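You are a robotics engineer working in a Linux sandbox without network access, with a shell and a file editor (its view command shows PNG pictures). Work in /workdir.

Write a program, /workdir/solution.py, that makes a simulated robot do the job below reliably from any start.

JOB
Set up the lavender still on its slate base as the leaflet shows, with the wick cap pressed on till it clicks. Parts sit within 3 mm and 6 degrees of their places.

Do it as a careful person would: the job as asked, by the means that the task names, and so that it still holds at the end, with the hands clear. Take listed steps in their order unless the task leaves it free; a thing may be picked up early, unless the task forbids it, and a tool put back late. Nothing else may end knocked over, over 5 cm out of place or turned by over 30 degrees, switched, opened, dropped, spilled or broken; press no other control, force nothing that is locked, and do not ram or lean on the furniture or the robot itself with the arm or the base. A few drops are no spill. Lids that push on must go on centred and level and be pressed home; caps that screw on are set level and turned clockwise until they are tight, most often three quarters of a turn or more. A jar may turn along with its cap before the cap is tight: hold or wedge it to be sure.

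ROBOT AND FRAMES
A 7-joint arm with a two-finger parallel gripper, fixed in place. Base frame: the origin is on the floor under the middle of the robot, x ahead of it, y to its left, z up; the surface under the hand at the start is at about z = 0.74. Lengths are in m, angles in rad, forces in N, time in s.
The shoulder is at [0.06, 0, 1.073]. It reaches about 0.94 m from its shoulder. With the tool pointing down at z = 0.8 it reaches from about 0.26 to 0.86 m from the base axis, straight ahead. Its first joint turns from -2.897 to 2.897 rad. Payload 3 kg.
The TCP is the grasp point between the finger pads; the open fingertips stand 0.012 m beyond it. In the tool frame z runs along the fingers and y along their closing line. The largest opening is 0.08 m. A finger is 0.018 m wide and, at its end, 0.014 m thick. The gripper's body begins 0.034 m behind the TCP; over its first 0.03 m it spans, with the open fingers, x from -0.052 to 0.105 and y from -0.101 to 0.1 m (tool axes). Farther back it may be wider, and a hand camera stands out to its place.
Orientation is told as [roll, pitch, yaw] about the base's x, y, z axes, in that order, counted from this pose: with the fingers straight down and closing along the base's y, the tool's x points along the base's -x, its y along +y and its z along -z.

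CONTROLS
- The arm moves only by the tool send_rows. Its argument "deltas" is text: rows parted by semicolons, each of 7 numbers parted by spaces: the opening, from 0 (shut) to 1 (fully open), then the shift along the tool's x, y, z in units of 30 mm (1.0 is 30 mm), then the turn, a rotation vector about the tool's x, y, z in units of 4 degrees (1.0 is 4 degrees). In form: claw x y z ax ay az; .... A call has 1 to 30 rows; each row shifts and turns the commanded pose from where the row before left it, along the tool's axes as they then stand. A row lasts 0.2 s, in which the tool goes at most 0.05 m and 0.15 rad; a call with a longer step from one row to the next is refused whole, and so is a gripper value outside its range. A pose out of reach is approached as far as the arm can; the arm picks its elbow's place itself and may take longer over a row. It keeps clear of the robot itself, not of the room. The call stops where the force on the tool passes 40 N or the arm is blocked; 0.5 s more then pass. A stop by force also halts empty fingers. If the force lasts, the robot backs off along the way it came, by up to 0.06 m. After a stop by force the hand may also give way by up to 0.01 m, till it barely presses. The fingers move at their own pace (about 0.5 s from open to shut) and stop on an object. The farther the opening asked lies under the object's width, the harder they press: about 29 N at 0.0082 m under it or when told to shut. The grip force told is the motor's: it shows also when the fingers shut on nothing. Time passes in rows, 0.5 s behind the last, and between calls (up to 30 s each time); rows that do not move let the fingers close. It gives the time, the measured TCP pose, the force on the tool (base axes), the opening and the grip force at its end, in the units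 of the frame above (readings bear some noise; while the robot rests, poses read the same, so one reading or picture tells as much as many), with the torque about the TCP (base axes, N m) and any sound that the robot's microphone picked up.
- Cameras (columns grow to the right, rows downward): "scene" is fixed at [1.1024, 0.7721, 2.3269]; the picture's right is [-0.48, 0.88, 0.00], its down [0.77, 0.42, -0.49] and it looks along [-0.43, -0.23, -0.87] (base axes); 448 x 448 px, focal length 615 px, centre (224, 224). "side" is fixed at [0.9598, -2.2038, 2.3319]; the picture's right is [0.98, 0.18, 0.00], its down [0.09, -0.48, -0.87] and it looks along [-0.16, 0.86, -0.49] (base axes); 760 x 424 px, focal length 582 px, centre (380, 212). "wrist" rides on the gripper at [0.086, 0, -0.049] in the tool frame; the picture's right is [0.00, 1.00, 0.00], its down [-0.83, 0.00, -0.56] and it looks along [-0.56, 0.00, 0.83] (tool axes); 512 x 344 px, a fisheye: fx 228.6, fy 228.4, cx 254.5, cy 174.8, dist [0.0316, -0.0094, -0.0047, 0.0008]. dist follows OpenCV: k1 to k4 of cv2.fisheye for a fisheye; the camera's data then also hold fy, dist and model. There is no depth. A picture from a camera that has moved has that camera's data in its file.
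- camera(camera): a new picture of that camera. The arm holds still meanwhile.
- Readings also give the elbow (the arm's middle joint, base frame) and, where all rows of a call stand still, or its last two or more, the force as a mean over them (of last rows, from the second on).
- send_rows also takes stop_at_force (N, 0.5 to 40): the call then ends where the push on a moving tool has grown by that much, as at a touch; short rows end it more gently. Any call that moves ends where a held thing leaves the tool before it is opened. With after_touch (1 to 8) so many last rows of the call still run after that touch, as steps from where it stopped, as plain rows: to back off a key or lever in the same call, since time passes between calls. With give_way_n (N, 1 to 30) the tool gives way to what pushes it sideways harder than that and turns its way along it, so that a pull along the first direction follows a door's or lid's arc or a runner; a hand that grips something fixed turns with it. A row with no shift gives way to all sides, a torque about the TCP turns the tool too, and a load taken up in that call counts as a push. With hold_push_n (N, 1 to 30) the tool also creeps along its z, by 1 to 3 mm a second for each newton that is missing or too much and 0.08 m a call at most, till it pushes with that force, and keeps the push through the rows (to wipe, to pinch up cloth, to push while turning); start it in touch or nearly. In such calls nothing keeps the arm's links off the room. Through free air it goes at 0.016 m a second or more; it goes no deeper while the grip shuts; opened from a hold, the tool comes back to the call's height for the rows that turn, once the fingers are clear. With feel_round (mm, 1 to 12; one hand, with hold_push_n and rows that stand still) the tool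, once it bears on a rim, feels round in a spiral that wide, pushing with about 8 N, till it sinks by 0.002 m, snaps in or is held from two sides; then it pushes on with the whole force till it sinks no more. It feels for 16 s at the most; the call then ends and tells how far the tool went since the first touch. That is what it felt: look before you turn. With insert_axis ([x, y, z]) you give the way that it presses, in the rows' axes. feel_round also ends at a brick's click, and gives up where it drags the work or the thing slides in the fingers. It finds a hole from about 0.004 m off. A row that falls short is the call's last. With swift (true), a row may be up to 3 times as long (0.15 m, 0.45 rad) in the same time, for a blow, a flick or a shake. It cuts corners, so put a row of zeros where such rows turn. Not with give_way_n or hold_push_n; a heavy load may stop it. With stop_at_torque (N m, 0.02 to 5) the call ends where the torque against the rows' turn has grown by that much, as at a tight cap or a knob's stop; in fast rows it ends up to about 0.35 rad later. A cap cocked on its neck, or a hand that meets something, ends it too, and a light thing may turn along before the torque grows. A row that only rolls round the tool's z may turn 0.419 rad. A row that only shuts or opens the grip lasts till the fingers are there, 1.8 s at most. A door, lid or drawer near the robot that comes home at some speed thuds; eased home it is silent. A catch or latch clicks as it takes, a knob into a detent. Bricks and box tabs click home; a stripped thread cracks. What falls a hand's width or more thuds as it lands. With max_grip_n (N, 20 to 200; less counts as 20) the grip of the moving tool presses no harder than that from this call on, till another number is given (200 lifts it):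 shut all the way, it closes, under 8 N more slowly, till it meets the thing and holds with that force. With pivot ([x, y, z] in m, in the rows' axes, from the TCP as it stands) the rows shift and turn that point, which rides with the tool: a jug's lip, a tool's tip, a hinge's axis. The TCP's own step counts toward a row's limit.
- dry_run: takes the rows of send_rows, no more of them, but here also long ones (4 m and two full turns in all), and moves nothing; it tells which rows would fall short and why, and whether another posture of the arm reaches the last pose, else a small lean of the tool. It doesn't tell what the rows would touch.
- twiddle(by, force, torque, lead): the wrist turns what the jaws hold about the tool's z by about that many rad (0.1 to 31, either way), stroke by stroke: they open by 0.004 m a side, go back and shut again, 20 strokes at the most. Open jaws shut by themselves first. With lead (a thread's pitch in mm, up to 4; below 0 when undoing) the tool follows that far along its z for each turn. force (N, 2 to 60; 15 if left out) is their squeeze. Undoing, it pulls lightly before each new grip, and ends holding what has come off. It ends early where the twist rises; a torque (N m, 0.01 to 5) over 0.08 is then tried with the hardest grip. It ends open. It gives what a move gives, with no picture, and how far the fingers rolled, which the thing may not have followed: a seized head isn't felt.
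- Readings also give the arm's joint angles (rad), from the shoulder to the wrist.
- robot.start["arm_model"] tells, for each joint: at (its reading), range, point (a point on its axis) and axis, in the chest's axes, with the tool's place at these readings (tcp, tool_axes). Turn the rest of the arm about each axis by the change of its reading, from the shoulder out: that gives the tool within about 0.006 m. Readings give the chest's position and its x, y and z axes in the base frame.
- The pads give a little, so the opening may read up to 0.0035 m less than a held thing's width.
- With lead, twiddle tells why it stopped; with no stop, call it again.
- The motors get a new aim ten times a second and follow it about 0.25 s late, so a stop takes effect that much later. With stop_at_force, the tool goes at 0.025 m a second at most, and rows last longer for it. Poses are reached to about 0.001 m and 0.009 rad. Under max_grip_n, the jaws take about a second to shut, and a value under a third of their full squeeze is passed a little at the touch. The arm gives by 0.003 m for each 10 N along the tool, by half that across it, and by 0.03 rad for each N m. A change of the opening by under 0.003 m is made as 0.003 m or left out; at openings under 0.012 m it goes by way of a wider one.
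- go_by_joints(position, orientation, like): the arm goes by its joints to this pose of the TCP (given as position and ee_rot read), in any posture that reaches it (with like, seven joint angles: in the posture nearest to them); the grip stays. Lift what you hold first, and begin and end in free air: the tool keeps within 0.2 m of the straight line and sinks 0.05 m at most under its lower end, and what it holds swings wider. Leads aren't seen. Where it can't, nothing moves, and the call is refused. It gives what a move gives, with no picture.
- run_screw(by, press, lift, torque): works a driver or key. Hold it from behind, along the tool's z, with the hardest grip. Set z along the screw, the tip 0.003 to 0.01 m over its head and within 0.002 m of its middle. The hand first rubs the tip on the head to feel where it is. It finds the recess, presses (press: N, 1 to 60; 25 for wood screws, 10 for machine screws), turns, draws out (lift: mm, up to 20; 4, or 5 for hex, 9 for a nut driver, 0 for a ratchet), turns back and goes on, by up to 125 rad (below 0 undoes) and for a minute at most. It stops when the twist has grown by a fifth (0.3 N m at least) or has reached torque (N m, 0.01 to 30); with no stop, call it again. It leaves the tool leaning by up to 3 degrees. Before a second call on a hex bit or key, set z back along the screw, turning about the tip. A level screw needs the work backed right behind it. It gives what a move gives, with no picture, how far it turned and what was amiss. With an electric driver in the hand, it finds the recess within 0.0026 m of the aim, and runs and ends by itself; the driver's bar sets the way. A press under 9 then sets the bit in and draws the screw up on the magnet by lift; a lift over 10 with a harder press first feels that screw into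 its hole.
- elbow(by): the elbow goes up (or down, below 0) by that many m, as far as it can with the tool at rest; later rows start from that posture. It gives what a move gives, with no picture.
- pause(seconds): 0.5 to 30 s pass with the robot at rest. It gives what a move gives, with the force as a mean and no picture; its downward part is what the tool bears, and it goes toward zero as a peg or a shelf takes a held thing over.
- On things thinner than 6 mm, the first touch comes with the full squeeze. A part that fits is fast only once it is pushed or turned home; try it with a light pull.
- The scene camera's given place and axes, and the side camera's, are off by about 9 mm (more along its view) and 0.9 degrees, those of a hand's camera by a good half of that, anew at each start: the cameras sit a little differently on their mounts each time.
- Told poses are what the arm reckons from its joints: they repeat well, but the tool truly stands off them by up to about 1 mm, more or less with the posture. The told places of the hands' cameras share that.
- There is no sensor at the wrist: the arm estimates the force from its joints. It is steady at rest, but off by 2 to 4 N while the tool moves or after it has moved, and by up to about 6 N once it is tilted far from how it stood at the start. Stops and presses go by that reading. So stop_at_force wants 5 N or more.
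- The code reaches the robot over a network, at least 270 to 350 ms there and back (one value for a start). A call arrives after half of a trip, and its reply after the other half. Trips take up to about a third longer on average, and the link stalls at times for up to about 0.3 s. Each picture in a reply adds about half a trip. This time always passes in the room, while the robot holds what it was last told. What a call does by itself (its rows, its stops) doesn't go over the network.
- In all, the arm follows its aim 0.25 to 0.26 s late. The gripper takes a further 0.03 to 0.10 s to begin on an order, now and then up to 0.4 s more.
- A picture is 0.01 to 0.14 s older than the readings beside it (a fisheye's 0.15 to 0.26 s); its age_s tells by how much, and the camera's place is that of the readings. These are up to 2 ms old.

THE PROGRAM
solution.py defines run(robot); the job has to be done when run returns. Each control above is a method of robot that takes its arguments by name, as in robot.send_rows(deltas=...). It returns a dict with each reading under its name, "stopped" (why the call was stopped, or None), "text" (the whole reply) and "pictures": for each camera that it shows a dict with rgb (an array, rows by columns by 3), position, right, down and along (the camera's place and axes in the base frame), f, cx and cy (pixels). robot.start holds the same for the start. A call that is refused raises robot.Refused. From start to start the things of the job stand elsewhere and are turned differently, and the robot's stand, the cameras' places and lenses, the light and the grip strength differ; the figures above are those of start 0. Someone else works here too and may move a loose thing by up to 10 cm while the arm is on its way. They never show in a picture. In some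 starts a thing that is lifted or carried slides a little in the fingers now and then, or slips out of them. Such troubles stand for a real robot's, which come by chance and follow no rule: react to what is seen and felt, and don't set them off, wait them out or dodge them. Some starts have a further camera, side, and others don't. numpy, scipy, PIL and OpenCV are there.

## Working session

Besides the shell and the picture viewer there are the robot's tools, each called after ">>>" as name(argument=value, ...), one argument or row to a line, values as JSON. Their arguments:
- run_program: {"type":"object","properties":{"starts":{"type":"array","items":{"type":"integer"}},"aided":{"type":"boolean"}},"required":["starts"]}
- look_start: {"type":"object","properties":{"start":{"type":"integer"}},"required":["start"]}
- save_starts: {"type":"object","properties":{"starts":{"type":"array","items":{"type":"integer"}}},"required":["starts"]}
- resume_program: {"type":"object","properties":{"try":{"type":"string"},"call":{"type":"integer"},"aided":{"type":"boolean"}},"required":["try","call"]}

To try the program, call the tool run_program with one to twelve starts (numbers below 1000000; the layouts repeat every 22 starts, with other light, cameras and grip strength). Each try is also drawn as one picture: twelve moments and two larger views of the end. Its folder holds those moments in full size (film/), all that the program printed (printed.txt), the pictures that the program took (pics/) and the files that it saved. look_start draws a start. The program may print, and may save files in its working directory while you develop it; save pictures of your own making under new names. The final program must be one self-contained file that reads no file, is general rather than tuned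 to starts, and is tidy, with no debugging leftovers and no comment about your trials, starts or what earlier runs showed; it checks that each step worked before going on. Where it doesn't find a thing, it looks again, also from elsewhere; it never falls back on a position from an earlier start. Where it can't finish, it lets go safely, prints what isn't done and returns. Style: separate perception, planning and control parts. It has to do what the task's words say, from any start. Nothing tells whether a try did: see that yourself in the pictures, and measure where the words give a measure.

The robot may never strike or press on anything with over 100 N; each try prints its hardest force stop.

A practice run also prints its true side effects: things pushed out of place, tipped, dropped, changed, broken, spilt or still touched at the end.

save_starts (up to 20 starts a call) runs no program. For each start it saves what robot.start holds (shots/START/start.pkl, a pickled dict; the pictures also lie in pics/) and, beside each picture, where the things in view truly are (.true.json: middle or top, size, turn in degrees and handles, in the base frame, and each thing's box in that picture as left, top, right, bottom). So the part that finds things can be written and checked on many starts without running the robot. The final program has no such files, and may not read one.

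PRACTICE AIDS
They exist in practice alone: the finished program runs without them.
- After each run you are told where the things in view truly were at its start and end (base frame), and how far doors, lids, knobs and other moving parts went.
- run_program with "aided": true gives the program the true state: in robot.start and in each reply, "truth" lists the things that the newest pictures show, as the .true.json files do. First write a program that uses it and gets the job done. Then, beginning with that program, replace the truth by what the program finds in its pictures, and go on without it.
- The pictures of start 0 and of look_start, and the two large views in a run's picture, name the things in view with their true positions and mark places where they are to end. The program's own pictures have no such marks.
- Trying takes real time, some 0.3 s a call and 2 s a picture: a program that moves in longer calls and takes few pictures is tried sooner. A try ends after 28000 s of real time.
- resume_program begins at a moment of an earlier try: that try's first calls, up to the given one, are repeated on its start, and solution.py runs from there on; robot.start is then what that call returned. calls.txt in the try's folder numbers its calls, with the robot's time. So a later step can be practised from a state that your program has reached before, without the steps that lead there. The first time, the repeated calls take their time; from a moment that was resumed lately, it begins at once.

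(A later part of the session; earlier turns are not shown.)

```bash
cd /workdir/dev; cat src/d1_plan.py src/d2_parts.py
```

```text
# ======================================================================================
# Planning
# ======================================================================================

DOWN = np.diag([-1.0, 1.0, -1.0, 1.0])
LOOK_HEIGHT = 60 * MM
# How deep a holder may be, and how far over the mouth of its seat a load is brought.
SETTING_DEPTH, HEADROOM = 14 * MM, 30 * MM


class Arm:
    """The arm's kinematics, with the elbow kept up. Where the wrist has to be straighter
    than STRAIGHT_WRIST, the arm swings its elbow aside: such poses are a last resort."""

    STRAIGHT_WRIST, LAST_RESORT = 0.22, 10.0

    def __init__(self, start):
        model = start["arm_model"]
        chest = np.array(start["chest position"])
        self.rest, self.limits = np.array(model["at"]), np.array(model["range"])
        self.points, self.axes = np.array(model["point"]) + chest, unit(np.array(model["axis"]))
        self.tool = pose(np.array(model["tcp"]) + chest,
                         Rotation.from_matrix(np.array(model["tool_axes"]).T).as_rotvec())
        self.shoulder = self.points[0] * [1, 1, 0]

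    def forward(self, angles):
        """For rows of joint angles: the tool's pose, and each joint's point and axis."""
        frames = np.tile(np.eye(4), (len(angles), 1, 1))
        points, axes = [], []
        for point, axis, change in zip(self.points, self.axes, (angles - self.rest).T):
            points.append(frames[:, :3, :3] @ point + frames[:, :3, 3])
            axes.append(frames[:, :3, :3] @ axis)
            turn = np.tile(np.eye(4), (len(angles), 1, 1))
            turn[:, :3, :3] = Rotation.from_rotvec(change[:, None] * axis).as_matrix()
            turn[:, :3, 3] = point - turn[:, :3, :3] @ point
            frames = frames @ turn
        return frames @ self.tool, np.stack(points, 1), np.stack(axes, 1)

    def solve(self, tools):
        """For each pose of the tool: how awkward it is (infinite: out of reach), and the
        joint angles."""
        tools = np.array(tools)
        polar = np.array([self.polar(tool) for tool in tools])
        angles = np.tile([0, 0.4, 0, 1.9, 0, 0.9, 0.0], (len(tools), 1))
        angles[:, 0], angles[:, 6] = polar[:, 0], -polar[:, 3]
        for _ in range(20):
            reached, points, axes = self.forward(angles)
            turns = Rotation.from_matrix(tools[:, :3, :3] @ reached[:, :3, :3].swapaxes(1, 2))
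            errors = np.c_[tools[:, :3, 3] - reached[:, :3, 3], 0.3 * turns.as_rotvec()]
            levers = reached[:, None, :3, 3] - points
            rates = np.concatenate([np.cross(axes, levers), 0.3 * axes], 2)
            rates[:, 2] = 0
            steps = np.linalg.solve(rates @ rates.swapaxes(1, 2) + 2e-4 * np.eye(7),
                                    rates @ errors[..., None])[..., 0]
            angles += steps / np.maximum(np.abs(steps).max(1, keepdims=True) / 0.3, 1)
        low, high = self.limits.T + [[0.3], [-0.3]]
        low[3] = 0.62
        feasible = np.all((angles > low) & (angles < high), 1)
        feasible &= np.linalg.norm(errors, axis=1) < MM
        low[5] = self.STRAIGHT_WRIST
        slack = np.minimum(angles - low, high - angles) * [1, 1, 1, 0.8, 1, 1.5, 1]
        awkward = (np.maximum(1 - slack / 0.4, 0) ** 2).sum(1)
        return np.where(feasible, awkward + self.LAST_RESORT * (slack[:, 5] < 0), np.inf), angles

    def polar(self, tool):
        """A pose as azimuth and distance from the shoulder, height, twist of the wrist and
        two angles of lean. Between two poses the wrist can follow these straight."""
        x, y, height = tool[:3, 3] - self.shoulder
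        azimuth, yaw = np.arctan2(y, x), yaw_of(tool @ DOWN)
        middle = -self.limits[6].mean()
        lean = rotvec_of(spin(-yaw) @ tool @ DOWN)
        twist = middle + wrapped(yaw - azimuth - middle)
        return np.array([azimuth, np.hypot(x, y), height, twist, *lean[:2]])

    def tool_at(self, azimuth, distance, height, twist=0.0, roll=0.0, pitch=0.0):
        position = self.shoulder + distance * heading(azimuth) + height * UP
        return upright(position, azimuth + twist) @ pose(rotvec=(roll, pitch, 0)) @ DOWN


@dataclass
class Grip:
    """The tool's pose in a part's frame, the part's width there, and the way (tool axes)
    by which the open hand leaves it."""

    tool: np.ndarray
    width: float
    way: np.ndarray
    cost: float = 0.0

    @property
    def opening(self):
        return self.width + 14 * MM

    def backed_off(self, tool, distance=LOOK_HEIGHT):
        return tool @ pose(distance * self.way)


@dataclass
class Transfer:
    """A body, a grip on it and the frame to bring it to. `turn` is the one of the body's
    symmetries that suits the grip; `step` is None if the body is only set aside."""

    body: Body
    turn: np.ndarray
    grip: Grip
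    target: np.ndarray
    cost: float
    step: "Step" = None

    def tool(self, body):
        return body.frame @ self.turn @ self.grip.tool


class Planner:
    """Finds grips and routes that keep the hand, the arm and the load off the bodies."""

    FAR = 30 * MM

    def __init__(self, arm, level, bodies):
        self.arm, self.level = arm, level
        clouds = [body.cloud() for body in bodies] + [np.zeros((1, 3))]
        self.obstacles = cKDTree(np.concatenate(clouds))
        self.heights = np.zeros((400, 400))
        np.maximum.at(self.heights, self.cells(self.obstacles.data), self.obstacles.data[:, 2])

    @staticmethod
    def cells(points):
        """Where these points lie in the map of heights."""
        cells = (points[..., :2] / (4 * MM) + 100).clip(0, 399).astype(int)
        return cells[..., 0], cells[..., 1]

    def clearance(self, points, within=FAR):
        """The table's top is known more exactly than the bodies, so it may be closer."""
        nearest = self.obstacles.query(points, distance_upper_bound=within)[0].min()
        return min(nearest, points[:, 2].min() - self.level + 1.5 * MM, within)

    def cylinder_clearance(self, first, second, radius):
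        middle, axis = (first + second) / 2, unit(second - first)
        half = np.linalg.norm(second - first) / 2
        near = self.obstacles.query_ball_point(middle, np.hypot(half, radius) + self.FAR)
        points = self.obstacles.data[near] - middle
        beyond = [np.abs(points @ axis) - half,
                  np.linalg.norm(np.cross(points, axis), axis=1) - radius]
        lowest = min(first[2], second[2]) - radius * np.linalg.norm(axis[:2])
        return np.hypot(*np.maximum(beyond, 0)).min(initial=min(self.FAR, lowest - self.level))

    def arm_clearance(self, angles):
        """The forearm and the wrist count as cylinders. They bulge to the left, or to any
        side if the wrist is straight."""
        tool, points, axes = (array[0] for array in self.arm.forward(angles[None]))
        wrist, left = points[5], axes[5]
        waist = wrist - 0.2 * axes[4]
        top, crossing, flange = apply(tool, np.outer((-0.29, -0.21, -0.10), UP))
        cylinders = [(points[3], waist, 62 * MM),
                     (waist + 0.03 * left, wrist + 0.08 * left, 48 * MM),
                     (wrist - 0.046 * left, wrist + 0.125 * left, 54 * MM),
                     (wrist, crossing, 50 * MM), (top, flange, 47 * MM)]
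        if angles[5] < Arm.STRAIGHT_WRIST:
            cylinders.append((waist, wrist + 0.054 * axes[4], 135 * MM))
        return min(self.cylinder_clearance(*cylinder) for cylinder in cylinders)

    def lean_costs(self, frames, grip):
        """A quick first judgement of a grip on a part in these frames, by how the hand leans."""
        up = frames[:, 2] @ grip.tool
        lean, height = np.arccos(np.clip(-up[:, 2], -1, 1)), up[:, 3] - self.level
        palm = height + (up[:, :3] @ PALM.hull.T).min(1)
        tips = height + up[:, :3] @ (12 * MM * UP) - np.abs(up[:, :2]) @ [10 * MM, grip.opening / 2]
        return np.where((lean < 1.4) & (palm > 3.5 * MM) & (tips > 0.9 * MM),
                        3.5 * lean + 2 * np.abs(up[:, 1]), np.inf)

    def tightness(self, tool, angles, tips):
        """What it costs that the fingers, the palm and the arm come near things."""
        cost = 0.0
        for least, ample, weight, clearance in (
                (2.4, 8, 0.7, lambda: self.clearance(apply(tool, tips), 8 * MM)),
                (5, 20, 1.5, lambda: self.clearance(apply(tool, PALM.cloud), 20 * MM)),
                (5, 30, 1.0, lambda: self.arm_clearance(angles))):
            tight = max(ample - clearance() / MM, 0) / (ample - least)
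            if tight > 1:
                return np.inf
            cost += weight * tight ** 2
        return cost

    def stances(self, tools, grip, costs, limit):
        """Adds to these costs what it takes to reach each pose and to stand there. Gives the
        indices and the costs of the best poses under the limit."""
        hopeful = np.flatnonzero(costs < limit)
        palms = PALM.cloud[::12] @ tools[hopeful, :3, :3].swapaxes(1, 2)
        palms += tools[hopeful, None, :3, 3]
        hopeful = hopeful[(palms[..., 2] > self.heights[self.cells(palms)] + 3 * MM).all(1)]
        if not len(hopeful):
            return {}
        awkward, postures = self.arm.solve(tools[hopeful])
        awkward = np.maximum(awkward, self.arm.solve(grip.backed_off(tools[hopeful]))[0])
        costs, found = costs[hopeful] + awkward, {}
        sweep = np.array([0, 20 * MM, 40 * MM])[:, None, None] * grip.way
        tips = (finger_cloud(grip.opening) + sweep).reshape(-1, 3)
        for index in np.argsort(costs):
            if costs[index] >= limit:
                break
            cost = costs[index] + self.tightness(tools[hopeful[index]], postures[index], tips)
            if cost < limit:
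                found[hopeful[index]], limit = cost, min(limit, cost + 0.2)
        return found

    def transfer(self, bodies, grips, targets, target_costs=0.0):
        """The best way to bring one of these bodies to one of these frames, if there is any."""
        turns, targets = bodies[0].shape.symmetries(), np.array(targets)
        sources = np.concatenate([body.frame @ turns for body in bodies])
        rough = [(self.lean_costs(sources, grip) + grip.cost,
                  self.lean_costs(targets, grip) + target_costs, grip) for grip in grips]
        best, least = None, np.inf
        for take_costs, set_costs, grip in sorted(rough, key=lambda at: at[0].min() + at[1].min()):
            if take_costs.min() + set_costs.min() >= least:
                break
            takes, sets = sources @ grip.tool, targets @ grip.tool
            setting = self.stances(sets, grip, set_costs, least - take_costs.min())
            if not setting:
                continue
            taking = self.stances(takes, grip, take_costs, least - min(setting.values()))
            for source, target in itertools.product(taking, setting):
                first, last = self.arm.polar(takes[source])[3], self.arm.polar(sets[target])[3]
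                cost = (taking[source] + setting[target]
                        + 0.05 * abs(first - last) + 0.02 * abs(last))
                if cost < least:
                    body, turn = divmod(source, len(turns))
                    best = Transfer(bodies[body], turns[turn], grip, targets[target], cost)
                    least = cost
        return best

    def free_spots(self, ground, count=8):
        """The roomiest spots within these corners of the table."""
        spots = grid(*[np.arange(-0.2, 1, 0.02)] * 2).reshape(-1, 2)
        spots = spots[Delaunay(0.95 * ground + 0.05 * ground.mean(0)).find_simplex(spots) >= 0]
        rooms = cKDTree(self.obstacles.data[:, :2]).query(spots)[0]
        distances = np.linalg.norm(spots - self.arm.shoulder[:2], axis=1)
        merits = np.minimum(rooms, 0.12) - 2 * (distances - 0.57) ** 2
        chosen = []
        for index in np.argsort(-merits):
            if (rooms[index] > 35 * MM and distances[index] < 0.8
                    and all(np.linalg.norm(spots[index] - at) > 0.08 for at in chosen)):
                chosen.append(spots[index])
        return [np.array([*spot, self.level]) for spot in chosen[:count]]

    def has_space(self, body, margin=12 * MM):
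        points = apply(body.frame, body.shape.points[body.shape.sparse])
        return keeps_off(self.obstacles, points, margin)

    def route(self, start, goal, opening, load=None):
        """Poses from start to goal: up, across and down, as low as is safe, with less lean
        up there if need be. `load` is a body in the tool's frame. None if there is no route."""
        points = [PALM.cloud, finger_cloud(opening)] + ([load.cloud()] if load else [])
        points = np.concatenate(points)
        points = points[thinned(points, 7 * MM)]
        first, last = self.arm.polar(start), self.arm.polar(goal)
        heights = max(first[2], last[2]) + np.arange(0, 0.33, 0.03)
        options = sorted(itertools.product(heights, (0, 0.04, 0.08, 0.14, 0.22)), key=sum)
        for lean_kept, (height, drawn_in) in itertools.product((1, 0.5, 0), [(0, 0), *options]):
            corners = np.array([first, first, last, last])
            corners[1:3, 4:] *= lean_kept
            corners[1:3, 2] = np.maximum(corners[1:3, 2], height)
            corners[1:3, 1] = np.minimum(corners[1:3, 1], corners[:, 1].max() - drawn_in)
            path = self.paced(corners)
            if self.is_clear(path, points):
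                return path
        return None

    def paced(self, corners):
        """The poses along these polar corners, a row's step apart, slow at the ends."""
        scales = np.array([corners[:, 1].max(), 1, 1, 0.36, 0.36, 0.36])
        lengths = np.linalg.norm(np.diff(corners, axis=0) * scales, axis=1) + 1e-9
        reach, marks = np.r_[0, np.cumsum(lengths)], [0.0]
        while marks[-1] < reach[-1]:
            marks.append(marks[-1] + min(36 * MM, 10 * MM + 0.6 * marks[-1],
                                         5 * MM + 0.4 * (reach[-1] - marks[-1])))
        marks = np.array(marks[1:]) * reach[-1] / marks[-1]
        return [self.arm.tool_at(*place) for place in
                np.stack([np.interp(marks, reach, column) for column in corners.T], 1)]

    def is_clear(self, path, points):
        """More room is needed far from the path's ends than at them."""
        needs = [min(25 * MM, 4 * MM + 0.3 * min(gap(tool, path[0]), gap(tool, path[-1])))
                 for tool in path]
        if any(self.clearance(apply(tool, points), need) < need for tool, need in zip(path, needs)):
            return False
        awkward, postures = self.arm.solve(path)
        reachable = awkward < (Arm.LAST_RESORT if awkward[-1] < Arm.LAST_RESORT else np.inf)
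        if not (reachable[reachable.argmax() + 2:-2].all() and reachable[-3:].any()):
            return False
        return all(self.arm_clearance(angles) >= need for angles, need in zip(postures, needs))

    def is_tight(self, tool):
        """Whether the arm comes near anything when the hand goes down from this pose."""
        return self.arm_clearance(self.arm.solve([raised(tool, -LOOK_HEIGHT)])[1][0]) < self.FAR


def keeps_off(tree, points, margin):
    return tree.query(points, distance_upper_bound=margin)[0].min() > margin


def finger_cloud(opening):
    return np.concatenate([finger.cloud() for finger in fingers(np.eye(4), opening)])


def upward(tool):
    """The direction between the open fingers that is nearest to the part's axis."""
    return unit(tool[2, :3] * [1, 0, 1])


def top_grips(at, width, yaws=(0,), cost=0.0):
    """Grips at a point (mm), from above or leaning about the closing line. A leaning hand
    takes hold higher, so that the fingertips reach no lower."""
    grips = []
    for yaw, pitch in itertools.product(np.radians(yaws), np.radians(range(-40, 41, 8))):
        dip = 12 * (np.cos(pitch) - 1) + 10 * abs(np.sin(pitch))
        tool = upright((np.array(at) + dip * UP) * MM, yaw) @ tip(pitch) @ DOWN
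        grips.append(Grip(tool, width * MM, upward(tool), cost))
    return grips


def wall_grips(radius, height, width, angles):
    return [grip for angle in angles
            for grip in top_grips(radius * heading(np.radians(angle)) + height * UP, width,
                                  (angle + 90, angle - 90), abs(angle - angles[0]) / 60)]


SLEEVE, SLANT = np.array([-5, 0, 84.4]), unit(np.array([145, 0, -55.0]))


def pipe_grips():
    """Grips on the slanting stretch of the pipe, rolled round it and leaning along it."""
    leans, grips = np.radians(range(-56, 57, 8)), []
    for offset, width in ((0, 18), (-10, 18), (10, 18), (-36, 10), (-46, 10), (38, 10), (56, 10)):
        for roll, pitch, yaw in itertools.product(leans, leans, (0, np.pi)):
            rolled = pose((SLEEVE + offset * SLANT) * MM, roll * SLANT)
            tool = rolled @ tip(pitch) @ spin(yaw) @ DOWN
            grips.append(Grip(tool, width * MM, upward(tool), abs(offset) / 35))
    return grips


def holds(at, width, yaws=(0,), slant=0.0):
    """Frames at a point (mm) with y across the part and z along the line that the pads touch."""
    return [(pose(np.array(at) * MM, (0, slant, 0)) @ spin(yaw), width * MM)
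            for yaw in np.radians(yaws)]


# Where a part that has fallen over can be held.
SIDE_HOLDS = {
    BURNER: holds((0, 0, 12), 40),
    BEAKER: holds((0, 0, 32), 40) + holds((0, 0, 12), 40),
    CAP: holds((0, 0, 10), 26),
    LEG: holds((0, 0, 55), 14) + holds((0, 0, 44), 14),
    BOILER: holds((0, 0, 68), 56),
    BUCKET: holds((0, 48.9, 63), 4, (0, 180)),
    COLUMN: holds((0, 0, 42), 56) + holds((0, 0, 20), 56),
    CARTRIDGE: holds((0, 0, 10), 44),
    HEAD: holds((0, 0, 54), 19) + holds((0, 0, 23), 60),
    COIL: (holds((0, 0, 77), 19, range(0, 360, 30))
           + holds((0, 41.5, 8), 7, (0, 180)) + holds((0, -41.5, 8), 7, (0, 180))),
    PIPE: holds((72.5, 0, 34), 10, (90, 270)) + holds(SLEEVE, 18, (90, 270), np.arccos(SLANT[2])),
}


@functools.cache
def side_grips(shape):
    """Grips from all round the closing line at which the hand itself clears the part. The
    pads have to reach well past the line that they touch."""
    grips, shortfalls = [], (0, 4, 6, 8, 10, 12.5)
    for hold, width in SIDE_HOLDS.get(shape, []):
        margins = (finger_cloud(width + 14 * MM), 2.5 * MM), (PALM.cloud, 6 * MM)
        for pitch, short in itertools.product(np.radians(range(-180, 180, 5)), shortfalls):
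            tool = hold @ tip(pitch) @ pose(short * MM * UP) @ DOWN
            reach = (12 - short) * abs(np.sin(pitch)) + 9 * abs(np.cos(pitch))
            if reach > 3.9 and all(keeps_off(shape.tree, apply(tool, cloud), margin)
                                   for cloud, margin in margins):
                grips.append(Grip(tool, width, -UP, short / 12))
    return grips


@dataclass
class Parking:
    """A frame to let a part go in, the body that it then settles to, and what that costs."""

    frame: np.ndarray
    rest: Body
    cost: float = 0.0


def release_attitudes(body):
    """For each way that the body can rest: the turns in which it can be let go to end so,
    the rest itself first, with their leans. A fallen part may lean short of where it would
    tip the other way; one that stands stays upright."""
    shape, roll = body.shape, 0.0
    if shape.period and not body.stands:
        roll = np.arctan2(body.frame[2, 1], -body.frame[2, 0])
    for side in (roll, roll + np.pi):
        for tilt, margin in shape.stable_tilts(side):
            if margin >= 0.15 and tilt <= (0 if body.stands else 2):
                leans = [0.0] if body.stands else np.arange(0, 0.8 * margin, max(0.14, margin / 8))
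                leans = [*leans, *(-lean for lean in leans[1:] if tilt)]
                yield [(tip(tilt + lean) @ spin(side), abs(lean)) for lean in leans]


def parkings(body, spots, planner):
    """The ways to leave the body on these spots, of which the first are the roomiest."""
    shape, options = body.shape, []
    for attitudes in release_attitudes(body):
        frames = [(shape.resting(attitude), lean) for attitude, lean in attitudes]
        for (rank, spot), yaw in itertools.product(enumerate(spots), np.radians(range(0, 360, 30))):
            rest = Body(shape, upright(spot, yaw) @ frames[0][0])
            if planner.has_space(rest):
                options += [Parking(upright(spot, yaw) @ frame, rest, 9 * lean + 0.1 * rank)
                            for frame, lean in frames]
    return options


@dataclass
class Step:
    """One part of the still: its place in the slate's frame, how deep it sinks in there,
    how it is held, the parts that it rests on, and how far it has to be let fall."""

    name: str
    shape: Shape
    place: np.ndarray
    depth: float
    grips: list
    supports: tuple
    drop: float = 0.0


def leaflet_steps():
    def step(name, shape, spot, height, depth, grips, *supports, drop=0):
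        place = pose((spot + height * UP) * MM)
        return Step(name, shape, place, depth * MM, grips, supports, drop * MM)

    legs = [f"leg {number}" for number in range(1, 7)]
    ring_grips = wall_grips(47.2, 15.5, 7, (30, 10, 50))
    coil_grips = [grip for yaw in range(-165, 181, 15)
                  for grip in top_grips((0, 0, 77), 19, (yaw,), max(0, 1.2 - abs(yaw) / 75))]
    return [
        step("burner", BURNER, FLAME, 18, 4, top_grips((0, 0, 19.5), 40)),
        step("beaker", BEAKER, DROP, 18, 4, top_grips((0, 0, 28), 40)),
        step("wick cap", CAP, FLAME, 40, 7, top_grips((0, 0, 15.5), 26), "burner"),
        *(step(leg, LEG, hole, 7, 11, top_grips((0, 0, 55), 14)) for leg, hole in zip(legs, HOLES)),
        step("flame ring", RING, FLAME, 68, 11, ring_grips, *legs[:3]),
        step("drop ring", RING, DROP, 68, 11, ring_grips, *legs[3:]),
        step("boiler", BOILER, FLAME, 74, 8, top_grips((0, 0, 73.5), 56), "flame ring"),
        step("bucket", BUCKET, DROP, 74, 8, wall_grips(48.9, 60, 4, (0,)), "drop ring"),
        step("column", COLUMN, FLAME, 139, 9, top_grips((0, 0, 40), 56), "boiler"),
        step("coil", COIL, DROP, 86, 58, coil_grips, "bucket"),
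        step("cartridge", CARTRIDGE, FLAME, 153, 38, top_grips((0, 0, 24), 44), "column", drop=29),
        step("head", HEAD, FLAME, 182, 9, top_grips((0, 0, 60), 19), "column"),
        step("pipe", PIPE, 0 * UP, 158, 14, pipe_grips(), "head", "coil"),
    ]
```

```bash
cd /workdir/dev; cat src/d3_choice.py src/e1_hand.py src/g_dev.py; cat ed.py; cat s12.py s13.py s15.py s16.py
```

```text
class Strategy:
    """Chooses which part to move next, how to hold it and where to bring it."""

    HARD = 7.0
    NEIGHBOURHOOD = 0.2

    def __init__(self, arm, scene, hand):
        self.arm, self.scene, self.hand, self.shunned = arm, scene, hand, []

    def planner(self, *without):
        return Planner(self.arm, self.scene.level, self.scene.bodies(*without))

    def grips(self, body):
        """Grips like those of the shunned transfers are less welcome."""
        grips = next(step.grips for step in self.scene.steps if step.shape is body.shape)
        grips = grips + (side_grips(body.shape) if tilt_of(body.frame) > 0.3 else [])
        for failed in (other.grip.tool for other in self.shunned if other.body.shape is body.shape):
            grips = [replace(grip, cost=grip.cost + 3)
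                     if gap(grip.tool, failed) < 15 * MM and angle_between(grip.tool, failed) < 0.25
                     else grip for grip in grips]
        return grips

    def has_routes(self, transfer):
        body, grip, step = transfer.body, transfer.grip, transfer.step
        taken, load = transfer.tool(body), Body(body.shape, inverse(grip.tool))
        rise = HEADROOM + (step.depth - step.drop if step else SETTING_DEPTH)
        return (self.planner().route(self.hand.tool, grip.backed_off(taken), grip.opening)
                and self.planner(body).route(raised(taken, LOOK_HEIGHT),
                                             raised(transfer.target @ grip.tool, rise),
                                             grip.width, load))

    def routed(self, plan):
        """What `plan` gives, planned again for as long as there are no routes for it."""
        for _ in range(6):
            transfer = plan()
            if transfer is None or self.has_routes(transfer):
                return transfer
            self.shunned.append(transfer)
        return None

    def targets(self, step):
        return raised(self.scene.slate.frame @ step.place, step.drop) @ step.shape.turns()

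    def direct(self, steps, bodies):
        """The best transfer of one of these bodies to the place of one of these steps."""
        transfers = []
        for step, body in itertools.product(steps, bodies):
            transfer = self.planner(body).transfer([body], self.grips(body), self.targets(step))
            transfers += [replace(transfer, step=step)] if transfer else []
        return min(transfers, key=lambda transfer: transfer.cost, default=None)

    def parking(self, planner, bodies, options):
        """The best transfer of one of these bodies to one of these parkings."""
        if not (bodies and options):
            return None
        return planner.transfer(bodies, self.grips(bodies[0]), [option.frame for option in options],
                                np.array([option.cost for option in options]))

    def aside(self, body, away_from=None):
        """The transfer that stands this body in a holder or on a free spot. Where there is
        none, one that lays it so that it can be stood up from there."""
        shape, planner = body.shape, self.planner(body)
        options = parkings(body, planner.free_spots(self.scene.ground), planner)
        options += [Parking(holder @ turn, Body(shape, holder))
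                    for holder in self.scene.empty_holders(shape) for turn in shape.turns()]
        options = [option for option in options if away_from is None
                   or level_gap(option.frame, away_from.frame) > self.NEIGHBOURHOOD + 0.02]
        standing = [option for option in options if option.rest.stands]
        transfer = self.routed(lambda: self.parking(planner, [body], standing))
        if transfer or body.stands:
            return transfer
        standing += [Parking(frame, Body(shape, frame)) for step in self.scene.open_steps(shape)
                     for frame in self.targets(step)]
        lying = [option for option in options if not option.rest.stands]
        rests = list(dict.fromkeys(option.rest for option in lying))
        onward = self.parking(planner, rests, standing)
        if onward is None:
            return None
        useful = [replace(option, cost=option.cost + 8 * (not option.rest.same_as(onward.body)))
                  for option in lying if option.rest.lies_like(onward.body)
                  and (option.rest.same_as(onward.body) or not option.rest.lies_like(body))]
        return self.routed(lambda: self.parking(planner, [body], useful))

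    def part_walled_in(self):
        """A loose part that will be hard to get at once the parts before it are built in."""
        ahead = copy.copy(self.scene)
        ahead.loose, ahead.placed = list(ahead.loose), dict(ahead.placed)
        for step in ahead.steps[:-1]:
            bodies = [body for body in ahead.loose if body.shape is step.shape]
            if step.name in ahead.placed or not bodies:
                continue
            if step.shape is not LEG:
                transfer = Strategy(self.arm, ahead, self.hand).direct([step], bodies[:1])
                if transfer is None or transfer.cost > self.HARD:
                    return bodies[0]
            ahead.loose.remove(bodies[0])
            ahead.placed[step.name] = Body(step.shape, step.place)
        return None

    def next_transfer(self, step):
        """Other loose parts are first cleared off the slate, from the top down. A stray part
        comes before the others of its kind, and may go to any of their places. One that can't
        go straight to its place is set aside; failing that, its neighbours are moved first."""
        scene = self.scene
        on_slate = [body for body in scene.loose if scene.slate.covers(body.middle[None])[0]]
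        top = max(on_slate, key=lambda body: body.middle[2], default=None)
        if top and top.shape is not step.shape and (transfer := self.aside(top)):
            return transfer
        bodies = [body for body in scene.loose if body.shape is step.shape]
        if not bodies:
            raise Trouble(f"the {step.name} is missing")
        strays = [body for body in bodies if body in on_slate or not body.stands][:1]
        steps = scene.open_steps(step.shape) if strays else [step]
        wanted = (strays or bodies)[0]
        twins = [body for body in bodies if body is not wanted]
        distances = {body: level_gap(body.frame, wanted.frame) for body in scene.loose}
        neighbours = [body for body in sorted(distances, key=distances.get)[1:]
                      if distances[body] < self.NEIGHBOURHOOD]
        transfer = (self.routed(lambda: self.direct(steps, strays or bodies))
                    or self.aside(wanted)
                    or self.routed(lambda: self.direct([step], twins))
                    or next(filter(None, (self.aside(body, wanted) for body in neighbours)), None))
        if transfer is None:
            scene.forget(wanted)
            raise Trouble(f"there is no way to take the {step.name}", wanted.middle)
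        return transfer


# ======================================================================================
# Control
# ======================================================================================

def straight(start, goal, step, turn=0.1):
    """Poses on the straight way from start to goal, at most `step` and `turn` apart."""
    rotvec = rotvec_of(inverse(start) @ goal)
    count = int(max(gap(start, goal) / step, np.linalg.norm(rotvec) / turn)) + 1
    return [shifted(start @ pose(rotvec=share * rotvec), share * (goal - start)[:3, 3])
            for share in np.arange(1, count + 1) / count]


class Hand:
    """Moves the tool and the fingers. Each move counts from the measured pose, so that a
    series of short moves works off what friction leaves over."""

    ROW_SHIFT, ROW_TURN, ROWS, SPAN = 30 * MM, np.radians(4), 30, 80 * MM

    def __init__(self, robot):
        self.robot, self.reading = robot, robot.start
        self.asked, self.held_width, self.heard_click = self.width, None, False

    @property
    def tool(self):
        turn = Rotation.from_euler("xyz", self.reading["ee_rot"]).as_rotvec()
        return pose(self.reading["position"], turn) @ DOWN

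    @property
    def width(self):
        return self.reading["gripper_width"]

    def send(self, steps, openings=None, **options):
        """Sends steps in the tool's own axes. Tells whether they all ran."""
        rows = [[min(opening / self.SPAN, 1), *step[:3, 3] / self.ROW_SHIFT,
                 *rotvec_of(step) / self.ROW_TURN]
                for step, opening in zip(steps, openings or itertools.repeat(self.asked))]
        for first in range(0, len(rows), self.ROWS):
            text = "; ".join(" ".join(f"{value:.5f}" for value in row)
                             for row in rows[first:first + self.ROWS])
            self.reading = self.robot.send_rows(deltas=text, **options)
            dev_call(self, rows, options)  # DEV
            heard = str(self.reading.get("heard"))
            self.heard_click |= "snap" in heard or "click" in heard
            if self.held_width and self.width < 0.5 * self.held_width:
                self.held_width = None
                raise Trouble("a part slipped out of the fingers")
            if self.reading["stopped"]:
                return False
        return True

    def follow(self, path, rests=0, **options):
        poses = [self.tool]
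        for goal in path:
            poses += straight(poses[-1], goal, 45 * MM, 0.14)
        steps = [inverse(here) @ there for here, there in zip(poses, poses[1:])]
        return self.send(steps + rests * [np.eye(4)], **options)

    def travel(self, path):
        if not self.follow(path, rests=2) or gap(self.tool, path[-1]) > 8 * MM:
            raise Blocked("the arm didn't get to where it was sent")

    def take_posture(self, angles):
        """Goes to these joint angles in small steps, while the tool stays where it is."""
        first, here = np.array(self.reading["joint angles"]), self.reading
        count = int(np.abs(angles - first).max() / 0.4) + 1
        with contextlib.suppress(self.robot.Refused):
            for like in np.linspace(first, angles, count + 1)[1:]:
                self.reading = self.robot.go_by_joints(
                    position=here["position"], orientation=here["ee_rot"], like=like.tolist())
                dev_call(self, [], dict(posture=self.reading["joint angles"]))  # DEV

    def withdraw(self, distance=LOOK_HEIGHT, way=UP):
        """Straight away along this direction, slowly at first."""
        start = self.tool
        clear = shifted(start, min(distance, 18 * MM) * way)
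        self.follow(straight(start, clear, 5 * MM)
                    + straight(clear, shifted(start, distance * way), 15 * MM), rests=2)

    def approach(self, goal, distances, way=UP):
        """Nears the goal by way of these distances from it. Tells whether it touched nothing."""
        return all(self.follow([shifted(goal, distance * way)], stop_at_force=8)
                   for distance in distances)

    def sink(self, depth):
        """Straight down by this depth at most. Tells whether it touched something."""
        path = straight(self.tool, raised(self.tool, -depth), 3 * MM)
        return not self.follow(path, stop_at_force=6)

    def press(self, force, shift=(0, 0, 0), rows=4, **options):
        """Pushes straight down with this force, while it moves sideways by `shift`."""
        axes = self.tool[:3, :3]
        self.send(rows * [pose(np.array(shift) @ axes / rows)], hold_push_n=force,
                  insert_axis=(-UP @ axes).tolist(), **options)

    def set_fingers(self, *openings):
        self.held_width = None
        self.send(len(openings) * [np.eye(4)], openings)
        self.asked = openings[-1]

    def grasp(self, width):
        """Shuts, gently at first. Tells whether a thing of this width is in the fingers."""
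        self.set_fingers(width + 6 * MM, width + 2 * MM, 0, 0)
        if max(width - 6 * MM, 0.8 * MM) < self.width < width + 3 * MM:
            self.held_width = self.width
        return bool(self.held_width)

    def let_go(self, grip):
        """Opens, gently at first, and leaves the way that the grip allows."""
        self.set_fingers(*[self.width + 3.2 * MM] * 2, grip.opening)
        self.withdraw(way=self.tool[:3, :3] @ grip.way)


class Camera:
    """Takes views with the hand camera."""

    def __init__(self, robot, hand):
        self.robot, self.hand = robot, hand
        self.mount, self.table, self.offsets = CAMERA_MOUNT, None, []

    def look(self):
        """The camera's told pose is finer than the tool's, but stands off it by a fixed shift."""
        reply = self.robot.camera(camera="wrist")
        picture = reply["pictures"]["wrist"]
        axes = np.array([picture[key] for key in ("right", "down", "along")]).T
        tool = pose(picture["position"], Rotation.from_matrix(axes).as_rotvec())
        tool = tool @ inverse(CAMERA_MOUNT)
        self.offsets.append((self.hand.tool - tool)[:3, 3])
        view = View(picture, shifted(tool, np.median(self.offsets, 0)), self.hand.width, self.mount)
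        if self.table is not None:
            view.odds = colour_odds(view, self.table)
        dev_picture(self, view, reply)  # DEV
        return view

    def learn_colours(self, views):
        self.table = table_tint(views)
        for view in views:
            view.odds = colour_odds(view, self.table)

    def remount(self, mount, views):
        self.mount = mount
        for view in views:
            view.camera = view.tool @ mount


class Station:
    """The hand, the camera and what is known of the table, for the parts of the job to share."""

    def __init__(self, robot):
        self.hand, self.arm, self.scene = Hand(robot), Arm(robot.start), Scene(leaflet_steps())
        self.camera = Camera(robot, self.hand)

    def planner(self, *without):
        return Planner(self.arm, self.scene.level, self.scene.bodies(*without))

    def raise_elbow(self):
        """Routes are planned for a raised elbow, but it drifts aside as the arm moves."""
        awkward, (planned,) = self.arm.solve([self.hand.tool])
        wrists = self.arm.forward(np.array([planned, self.hand.reading["joint angles"]]))[1][:, 5]
        if awkward[0] < Arm.LAST_RESORT and np.linalg.norm(wrists[0] - wrists[1]) > 8 * MM:
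            self.hand.take_posture(planned)

    def route(self, goal, load=None):
        if load is None:
            self.raise_elbow()
        return self.planner().route(self.hand.tool, goal, self.hand.width, load)

    def go(self, goal, load=None):
        path = self.route(goal, load)
        if path is None:
            raise Blocked("there is no clear route")
        dev_drop(self, path, load)  # DEV
        far = [index for index, tool in enumerate(path) if gap(tool, goal) > 60 * MM]
        if far and self.planner().is_tight(goal):
            self.hand.travel(path[:far[-1] + 1])
            self.raise_elbow()
            path = path[far[-1] + 1:]
        self.hand.travel(path)
import pickle as _pickle, sys as _sys, time as _time, resource as _resource  # DEV
DEV = dict(calls=0, pics=0, on=False)  # DEV
def _fmt(v):  # DEV
    if isinstance(v, Body): v = v.frame  # DEV
    if isinstance(v, np.ndarray) and v.shape == (4, 4): return f"{np.round(v[:3, 3] * 1000, 1).tolist()}/{np.round(np.degrees(rotvec_of(v)), 1).tolist()}"  # DEV
    if isinstance(v, np.ndarray): return str(np.round(v * 1000, 1).tolist())  # DEV
    if isinstance(v, float): return f"{v:.3g}"  # DEV
    if isinstance(v, str) and "\n" in v: return " | ".join(l for l in v.split("\n") if not l.startswith(("clock", "position", "ee_rot", "wrist_t", "gripper_", "joint", "elbow", "chest", "contact_f")))  # DEV
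    return str(v)  # DEV
def _names(): return {v: k for k, v in globals().items() if isinstance(v, Shape)}  # DEV
def _log(entry, line):  # DEV
    if not DEV["on"]:  # DEV
        if DEV.get("print"): print(line)  # DEV
        return  # DEV
    with open("log.pkl", "ab") as f: _pickle.dump(entry, f)  # DEV
    with open("log.txt", "a") as f: f.write(line + "\n")  # DEV
def dev_call(hand, rows, options):  # DEV
    r = hand.reading; DEV["calls"] += 1  # DEV
    _log(dict(kind="call", rows=np.array(rows), options=options, reading={k: v for k, v in r.items() if k != "pictures"}),  # DEV
         f"   c{DEV['calls']} t{r['clock']} n{len(rows)} { {k: v for k, v in options.items() if k != 'insert_axis'} or ''} p{r['position']} F{r['contact_force']} w{r['gripper_width']} g{r['gripper_force']} {_fmt(r['text'])}")  # DEV
def dev_picture(camera, view, reply):  # DEV
    f = _sys._getframe(2); tag = f.f_code.co_name; DEV["calls"] += 1; DEV["pics"] += 1  # DEV
    _log(dict(kind="pic", tag=tag, step=DEV.get("step"), picture=reply["pictures"]["wrist"], tool=view.tool, opening=view.opening, truth=reply.get("truth"), mount=camera.mount, table=camera.table),  # DEV
         f"   pic {DEV['pics'] - 1} {tag} {_resource.getrusage(0).ru_maxrss // 1024}MB")  # DEV
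def dev_note(kind, **what):  # DEV
    _log(dict(kind=kind, step=DEV.get("step"), **{k: v.frame if isinstance(v, Body) else v for k, v in what.items()}), f"{kind} [{DEV.get('step')}] " + " ".join(f"{k}={_fmt(v)}" for k, v in what.items()))  # DEV
def dev_scene(scene, kind="scene"):  # DEV
    n = _names(); pack = lambda bodies: [(n[b.shape], b.frame) for b in bodies]  # DEV
    _log(dict(kind=kind, step=DEV.get("step"), slate=scene.slate and scene.slate.frame, fixtures=pack(scene.fixtures), loose=pack(scene.loose), placed={k: b.frame for k, b in scene.placed.items()}, ground=scene.ground),  # DEV
         kind + f" placed {len(scene.placed)} missing {[s.name for s in scene.missing()]} " + " ".join(f"{n[b.shape]}{np.round(b.middle, 3).tolist()}t{np.degrees(tilt_of(b.frame)):.0f}" for b in scene.loose if not b.stands))  # DEV
def dev_state(job):  # DEV
    dev_scene(job.scene, "state"); s = job.scene; c = job.station.camera; n = _names()  # DEV
    _log(dict(kind="more", call=DEV["calls"], step=DEV["step"], finished=set(s.finished), rack_holes=s.rack_holes, last_rests={n[k]: v for k, v in s.last_rests.items()}, mount=c.mount, table=c.table, offsets=c.offsets, click=job.hand.heard_click, start=DEV.get("start")), f"round at call {DEV['calls']}")  # DEV
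def dev_drop(station, path, load):  # DEV
    if load is None or not DEV.get("drops"): return  # DEV
    name = _names()[load.shape]  # DEV
    if name not in DEV["drops"] or DEV["rng"].random() > (0.35 if name == "LEG" else 1): return  # DEV
    DEV["drops"].remove(name); hand = station.hand  # DEV
    k = int(DEV["rng"].uniform(0, 0.75) * len(path)); poses = [hand.tool, *path[:k + 2]]  # DEV
    steps = [inverse(a) @ b for a, b in zip(poses, poses[1:])]; w = hand.width + 10 * MM  # DEV
    dev_note("drop", name=name, at=poses[-1] @ load.frame, k=k, n=len(path))  # DEV
    hand.held_width = None; hand.send(steps + [np.eye(4)], [0] * (len(steps) - 2) + [w] * 3); hand.asked = w  # DEV
    raise Trouble("a part slipped out of the fingers")  # DEV
def sub(p,old,new):
    s=open(p).read();assert s.count(old)==1,(p,old,s.count(old));open(p,'w').write(s.replace(old,new))
def between(p,a,b,new):
    s=open(p).read();i=s.index(a);j=s.index(b,i) if b else len(s);open(p,'w').write(s[:i]+new+s[j:])
from logs import *
rows=pickle.load(open('/tmp/loads.pkl','rb'));which=sys.argv[1];shape={'pipe':PIPE,'cartridge':CARTRIDGE,'coil':COIL}[which]
for r in rows:
    e=r['note']
    if e['step']!=which or r['scene'] is None: continue
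    p=r['pic'];v=View(p['picture'],p['tool'],p['opening'],r['mount']);v.odds=colour_odds(v,r['table'])
    t=[x for x in r['truth'] or [] if x['name']==TN[which]];sl=[x for x in r['truth'] or [] if x['name']=='slate base']
    load=Body(shape,e['held']);DEV['print']=False
    got=[];sol.dev_note=lambda kind,**k: got.append(k)
    fit_load(load,v);k=got[-1];fit=Body(shape,k['slid']@load.frame)
    s=f"{r['run'][1:].replace('_start',':'):6s} {r['n']:3d} lean{np.degrees(np.arccos(-v.tool[2,2])):3.0f} roll{np.degrees(np.arcsin(v.tool[2,1])):4.0f} kept{k['kept']:.2f} m{k['merit']:.2f} most{k['most']:4.1f} {sol._fmt(k['slid']):38s}"
    if t and sl:
        sc=mkscene(r['scene']);slate,_=refine(sc.slate,[v],ON_TABLE,[Body(shape,v.tool@fit.frame),*sc.built()])
        for b in (load,fit):
            F=v.tool@b.frame;c=apply(F,(shape.low+shape.high)/2)-slate.frame[:3,3]-(np.array(t[0]['centre'])-[*sl[0]['centre'][:2],0.74])
            s+=f" | d{np.round(c*1000,1)} y{np.degrees(wrapped(yaw_of(F)-np.radians(t[0]['yaw']))) if shape.period else 0:.1f} t{np.degrees(tilt_of(F)):.1f}"
        s+=f" true t{t[0]['tilt']}"
    print(s)
from logs import *
rows=pickle.load(open('/tmp/loads.pkl','rb'))
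want=[tuple(a.split(':')) for a in sys.argv[1:]];ims=[]
for r in rows:
    e=r['note']
    if e['step']!='pipe' or (r['run'][1:3],r['run'].split('start')[1],str(r['n'])) not in want: continue
    p=r['pic'];v=View(p['picture'],np.eye(4),p['opening'],r['mount'])
    load=Body(PIPE,e['held']);axis=load.frame[:3,:3]@SLANT;at=apply(load.frame,SLEEVE*MM)
    t=[x for x in r['truth'] if x['name']==TN['pipe']][0]
    sh=grid(np.arange(-4,4.1,0.7),[0],np.arange(-4,4.1,0.7)).reshape(-1,3)*MM
    print(r['run'],r['n'],'true tilt',t['tilt'],'yaw',t['yaw'],'rows roll -6..6, cols pitch -6..6');best=(0,)
    for roll in range(-6,7,2):
        line=[]
        for pitch in range(-6,7,2):
            b=Body(PIPE,tip(np.radians(pitch))@turned(load.frame,np.radians(roll)*axis,at))
            b,_=search(b,[v],sh);b,shown=refine(b,[v],[2*MM,0.5*MM,2*MM,0.005,0.005,0.005],reaches=(3,3,2,2,1.5,1.5))
            m=0.6*shown+0.4*search(b,[v],np.zeros((1,3)))[1];line.append(m);best=max(best,(m,roll,pitch,b),key=lambda a:a[0])
        print('  ',np.round(np.array(line)*100).astype(int))
    F=p['tool']@best[3].frame;print('  best',best[:3],'tilt %.1f yaw %.1f'%(np.degrees(tilt_of(F)),np.degrees(yaw_of(F))),sol._fmt(best[3].frame@inverse(load.frame)))
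    ims.append(lab(overlay(v,[best[3]],size=520,box=(262,215,135)),f"{r['run']} {r['n']}"))
mont(ims,3)
from logs import *
import os
steps={s.name:s for s in leaflet_steps()};keep=[]
for run in sorted(os.listdir('/workdir/runs')):
    if not os.path.exists(f'/workdir/runs/{run}/log.pkl') or int(run[:3])<14: continue
    L,P=loadlog(run)
    if not P[-1].get('truth'): continue
    n=-1;first=False;scene=None;to=None
    for e in L:
        if e['kind']=='pic': last=e;n+=1
        if e['kind']=='state': scene=e
        if e['kind']=='look': look=e
        if e['kind']=='shut': first=True;took=last
        if e['kind']=='load' and look.get('to') in steps:
            keep.append(dict(run=run,n=n,first=first,name=look['to'],pic=dict(last,truth=None),truth=last['truth'],note=e,mount=P[-1]['mount'],table=P[-1]['table'],scene=scene,took=dict(took) if first else None));first=False
pickle.dump(keep,open('/tmp/loads2.pkl','wb'));print(len(keep))
from logs import *
rows=pickle.load(open('/tmp/loads2.pkl','rb'));steps={s.name:s for s in leaflet_steps()}
def true_of(r,truth,tool,held):
    shape=steps[r['name']].shape;want=apply(tool@held,(shape.low+shape.high)/2)
    t=[x for x in truth or [] if x['name']==TN[r['name']] and np.linalg.norm(want-x['centre'])<0.03]
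    return (np.array(t[0]['centre'])-want,t[0]) if t else (None,None)
for r in rows:
    if not r['first']: continue
    e=r['note'];tool=r['pic']['tool'];d,t=true_of(r,r['truth'],tool,e['held'])
    if d is None: continue
    ax=unit(tool[:3,0]*[1,1,0]);d=np.array([d@ax,d@np.cross(UP,ax),d[2]])*1000
    if e['most']>1.6 or abs(d[2])>2 or t['tilt']>2:
        s=e['slid'];print(f"{r['run'][1:].replace('_start',':'):6s}{r['n']:4d} {r['name']:10s} lean{np.degrees(np.arccos(-tool[2,2])):3.0f} true d{np.round(d,1)} tilt{t['tilt']} (held tilt {np.degrees(tilt_of(tool@e['held'])):.0f}) | fit {sol._fmt(s)} kept{e['kept']:.2f} m{e['merit']:.2f}")
```

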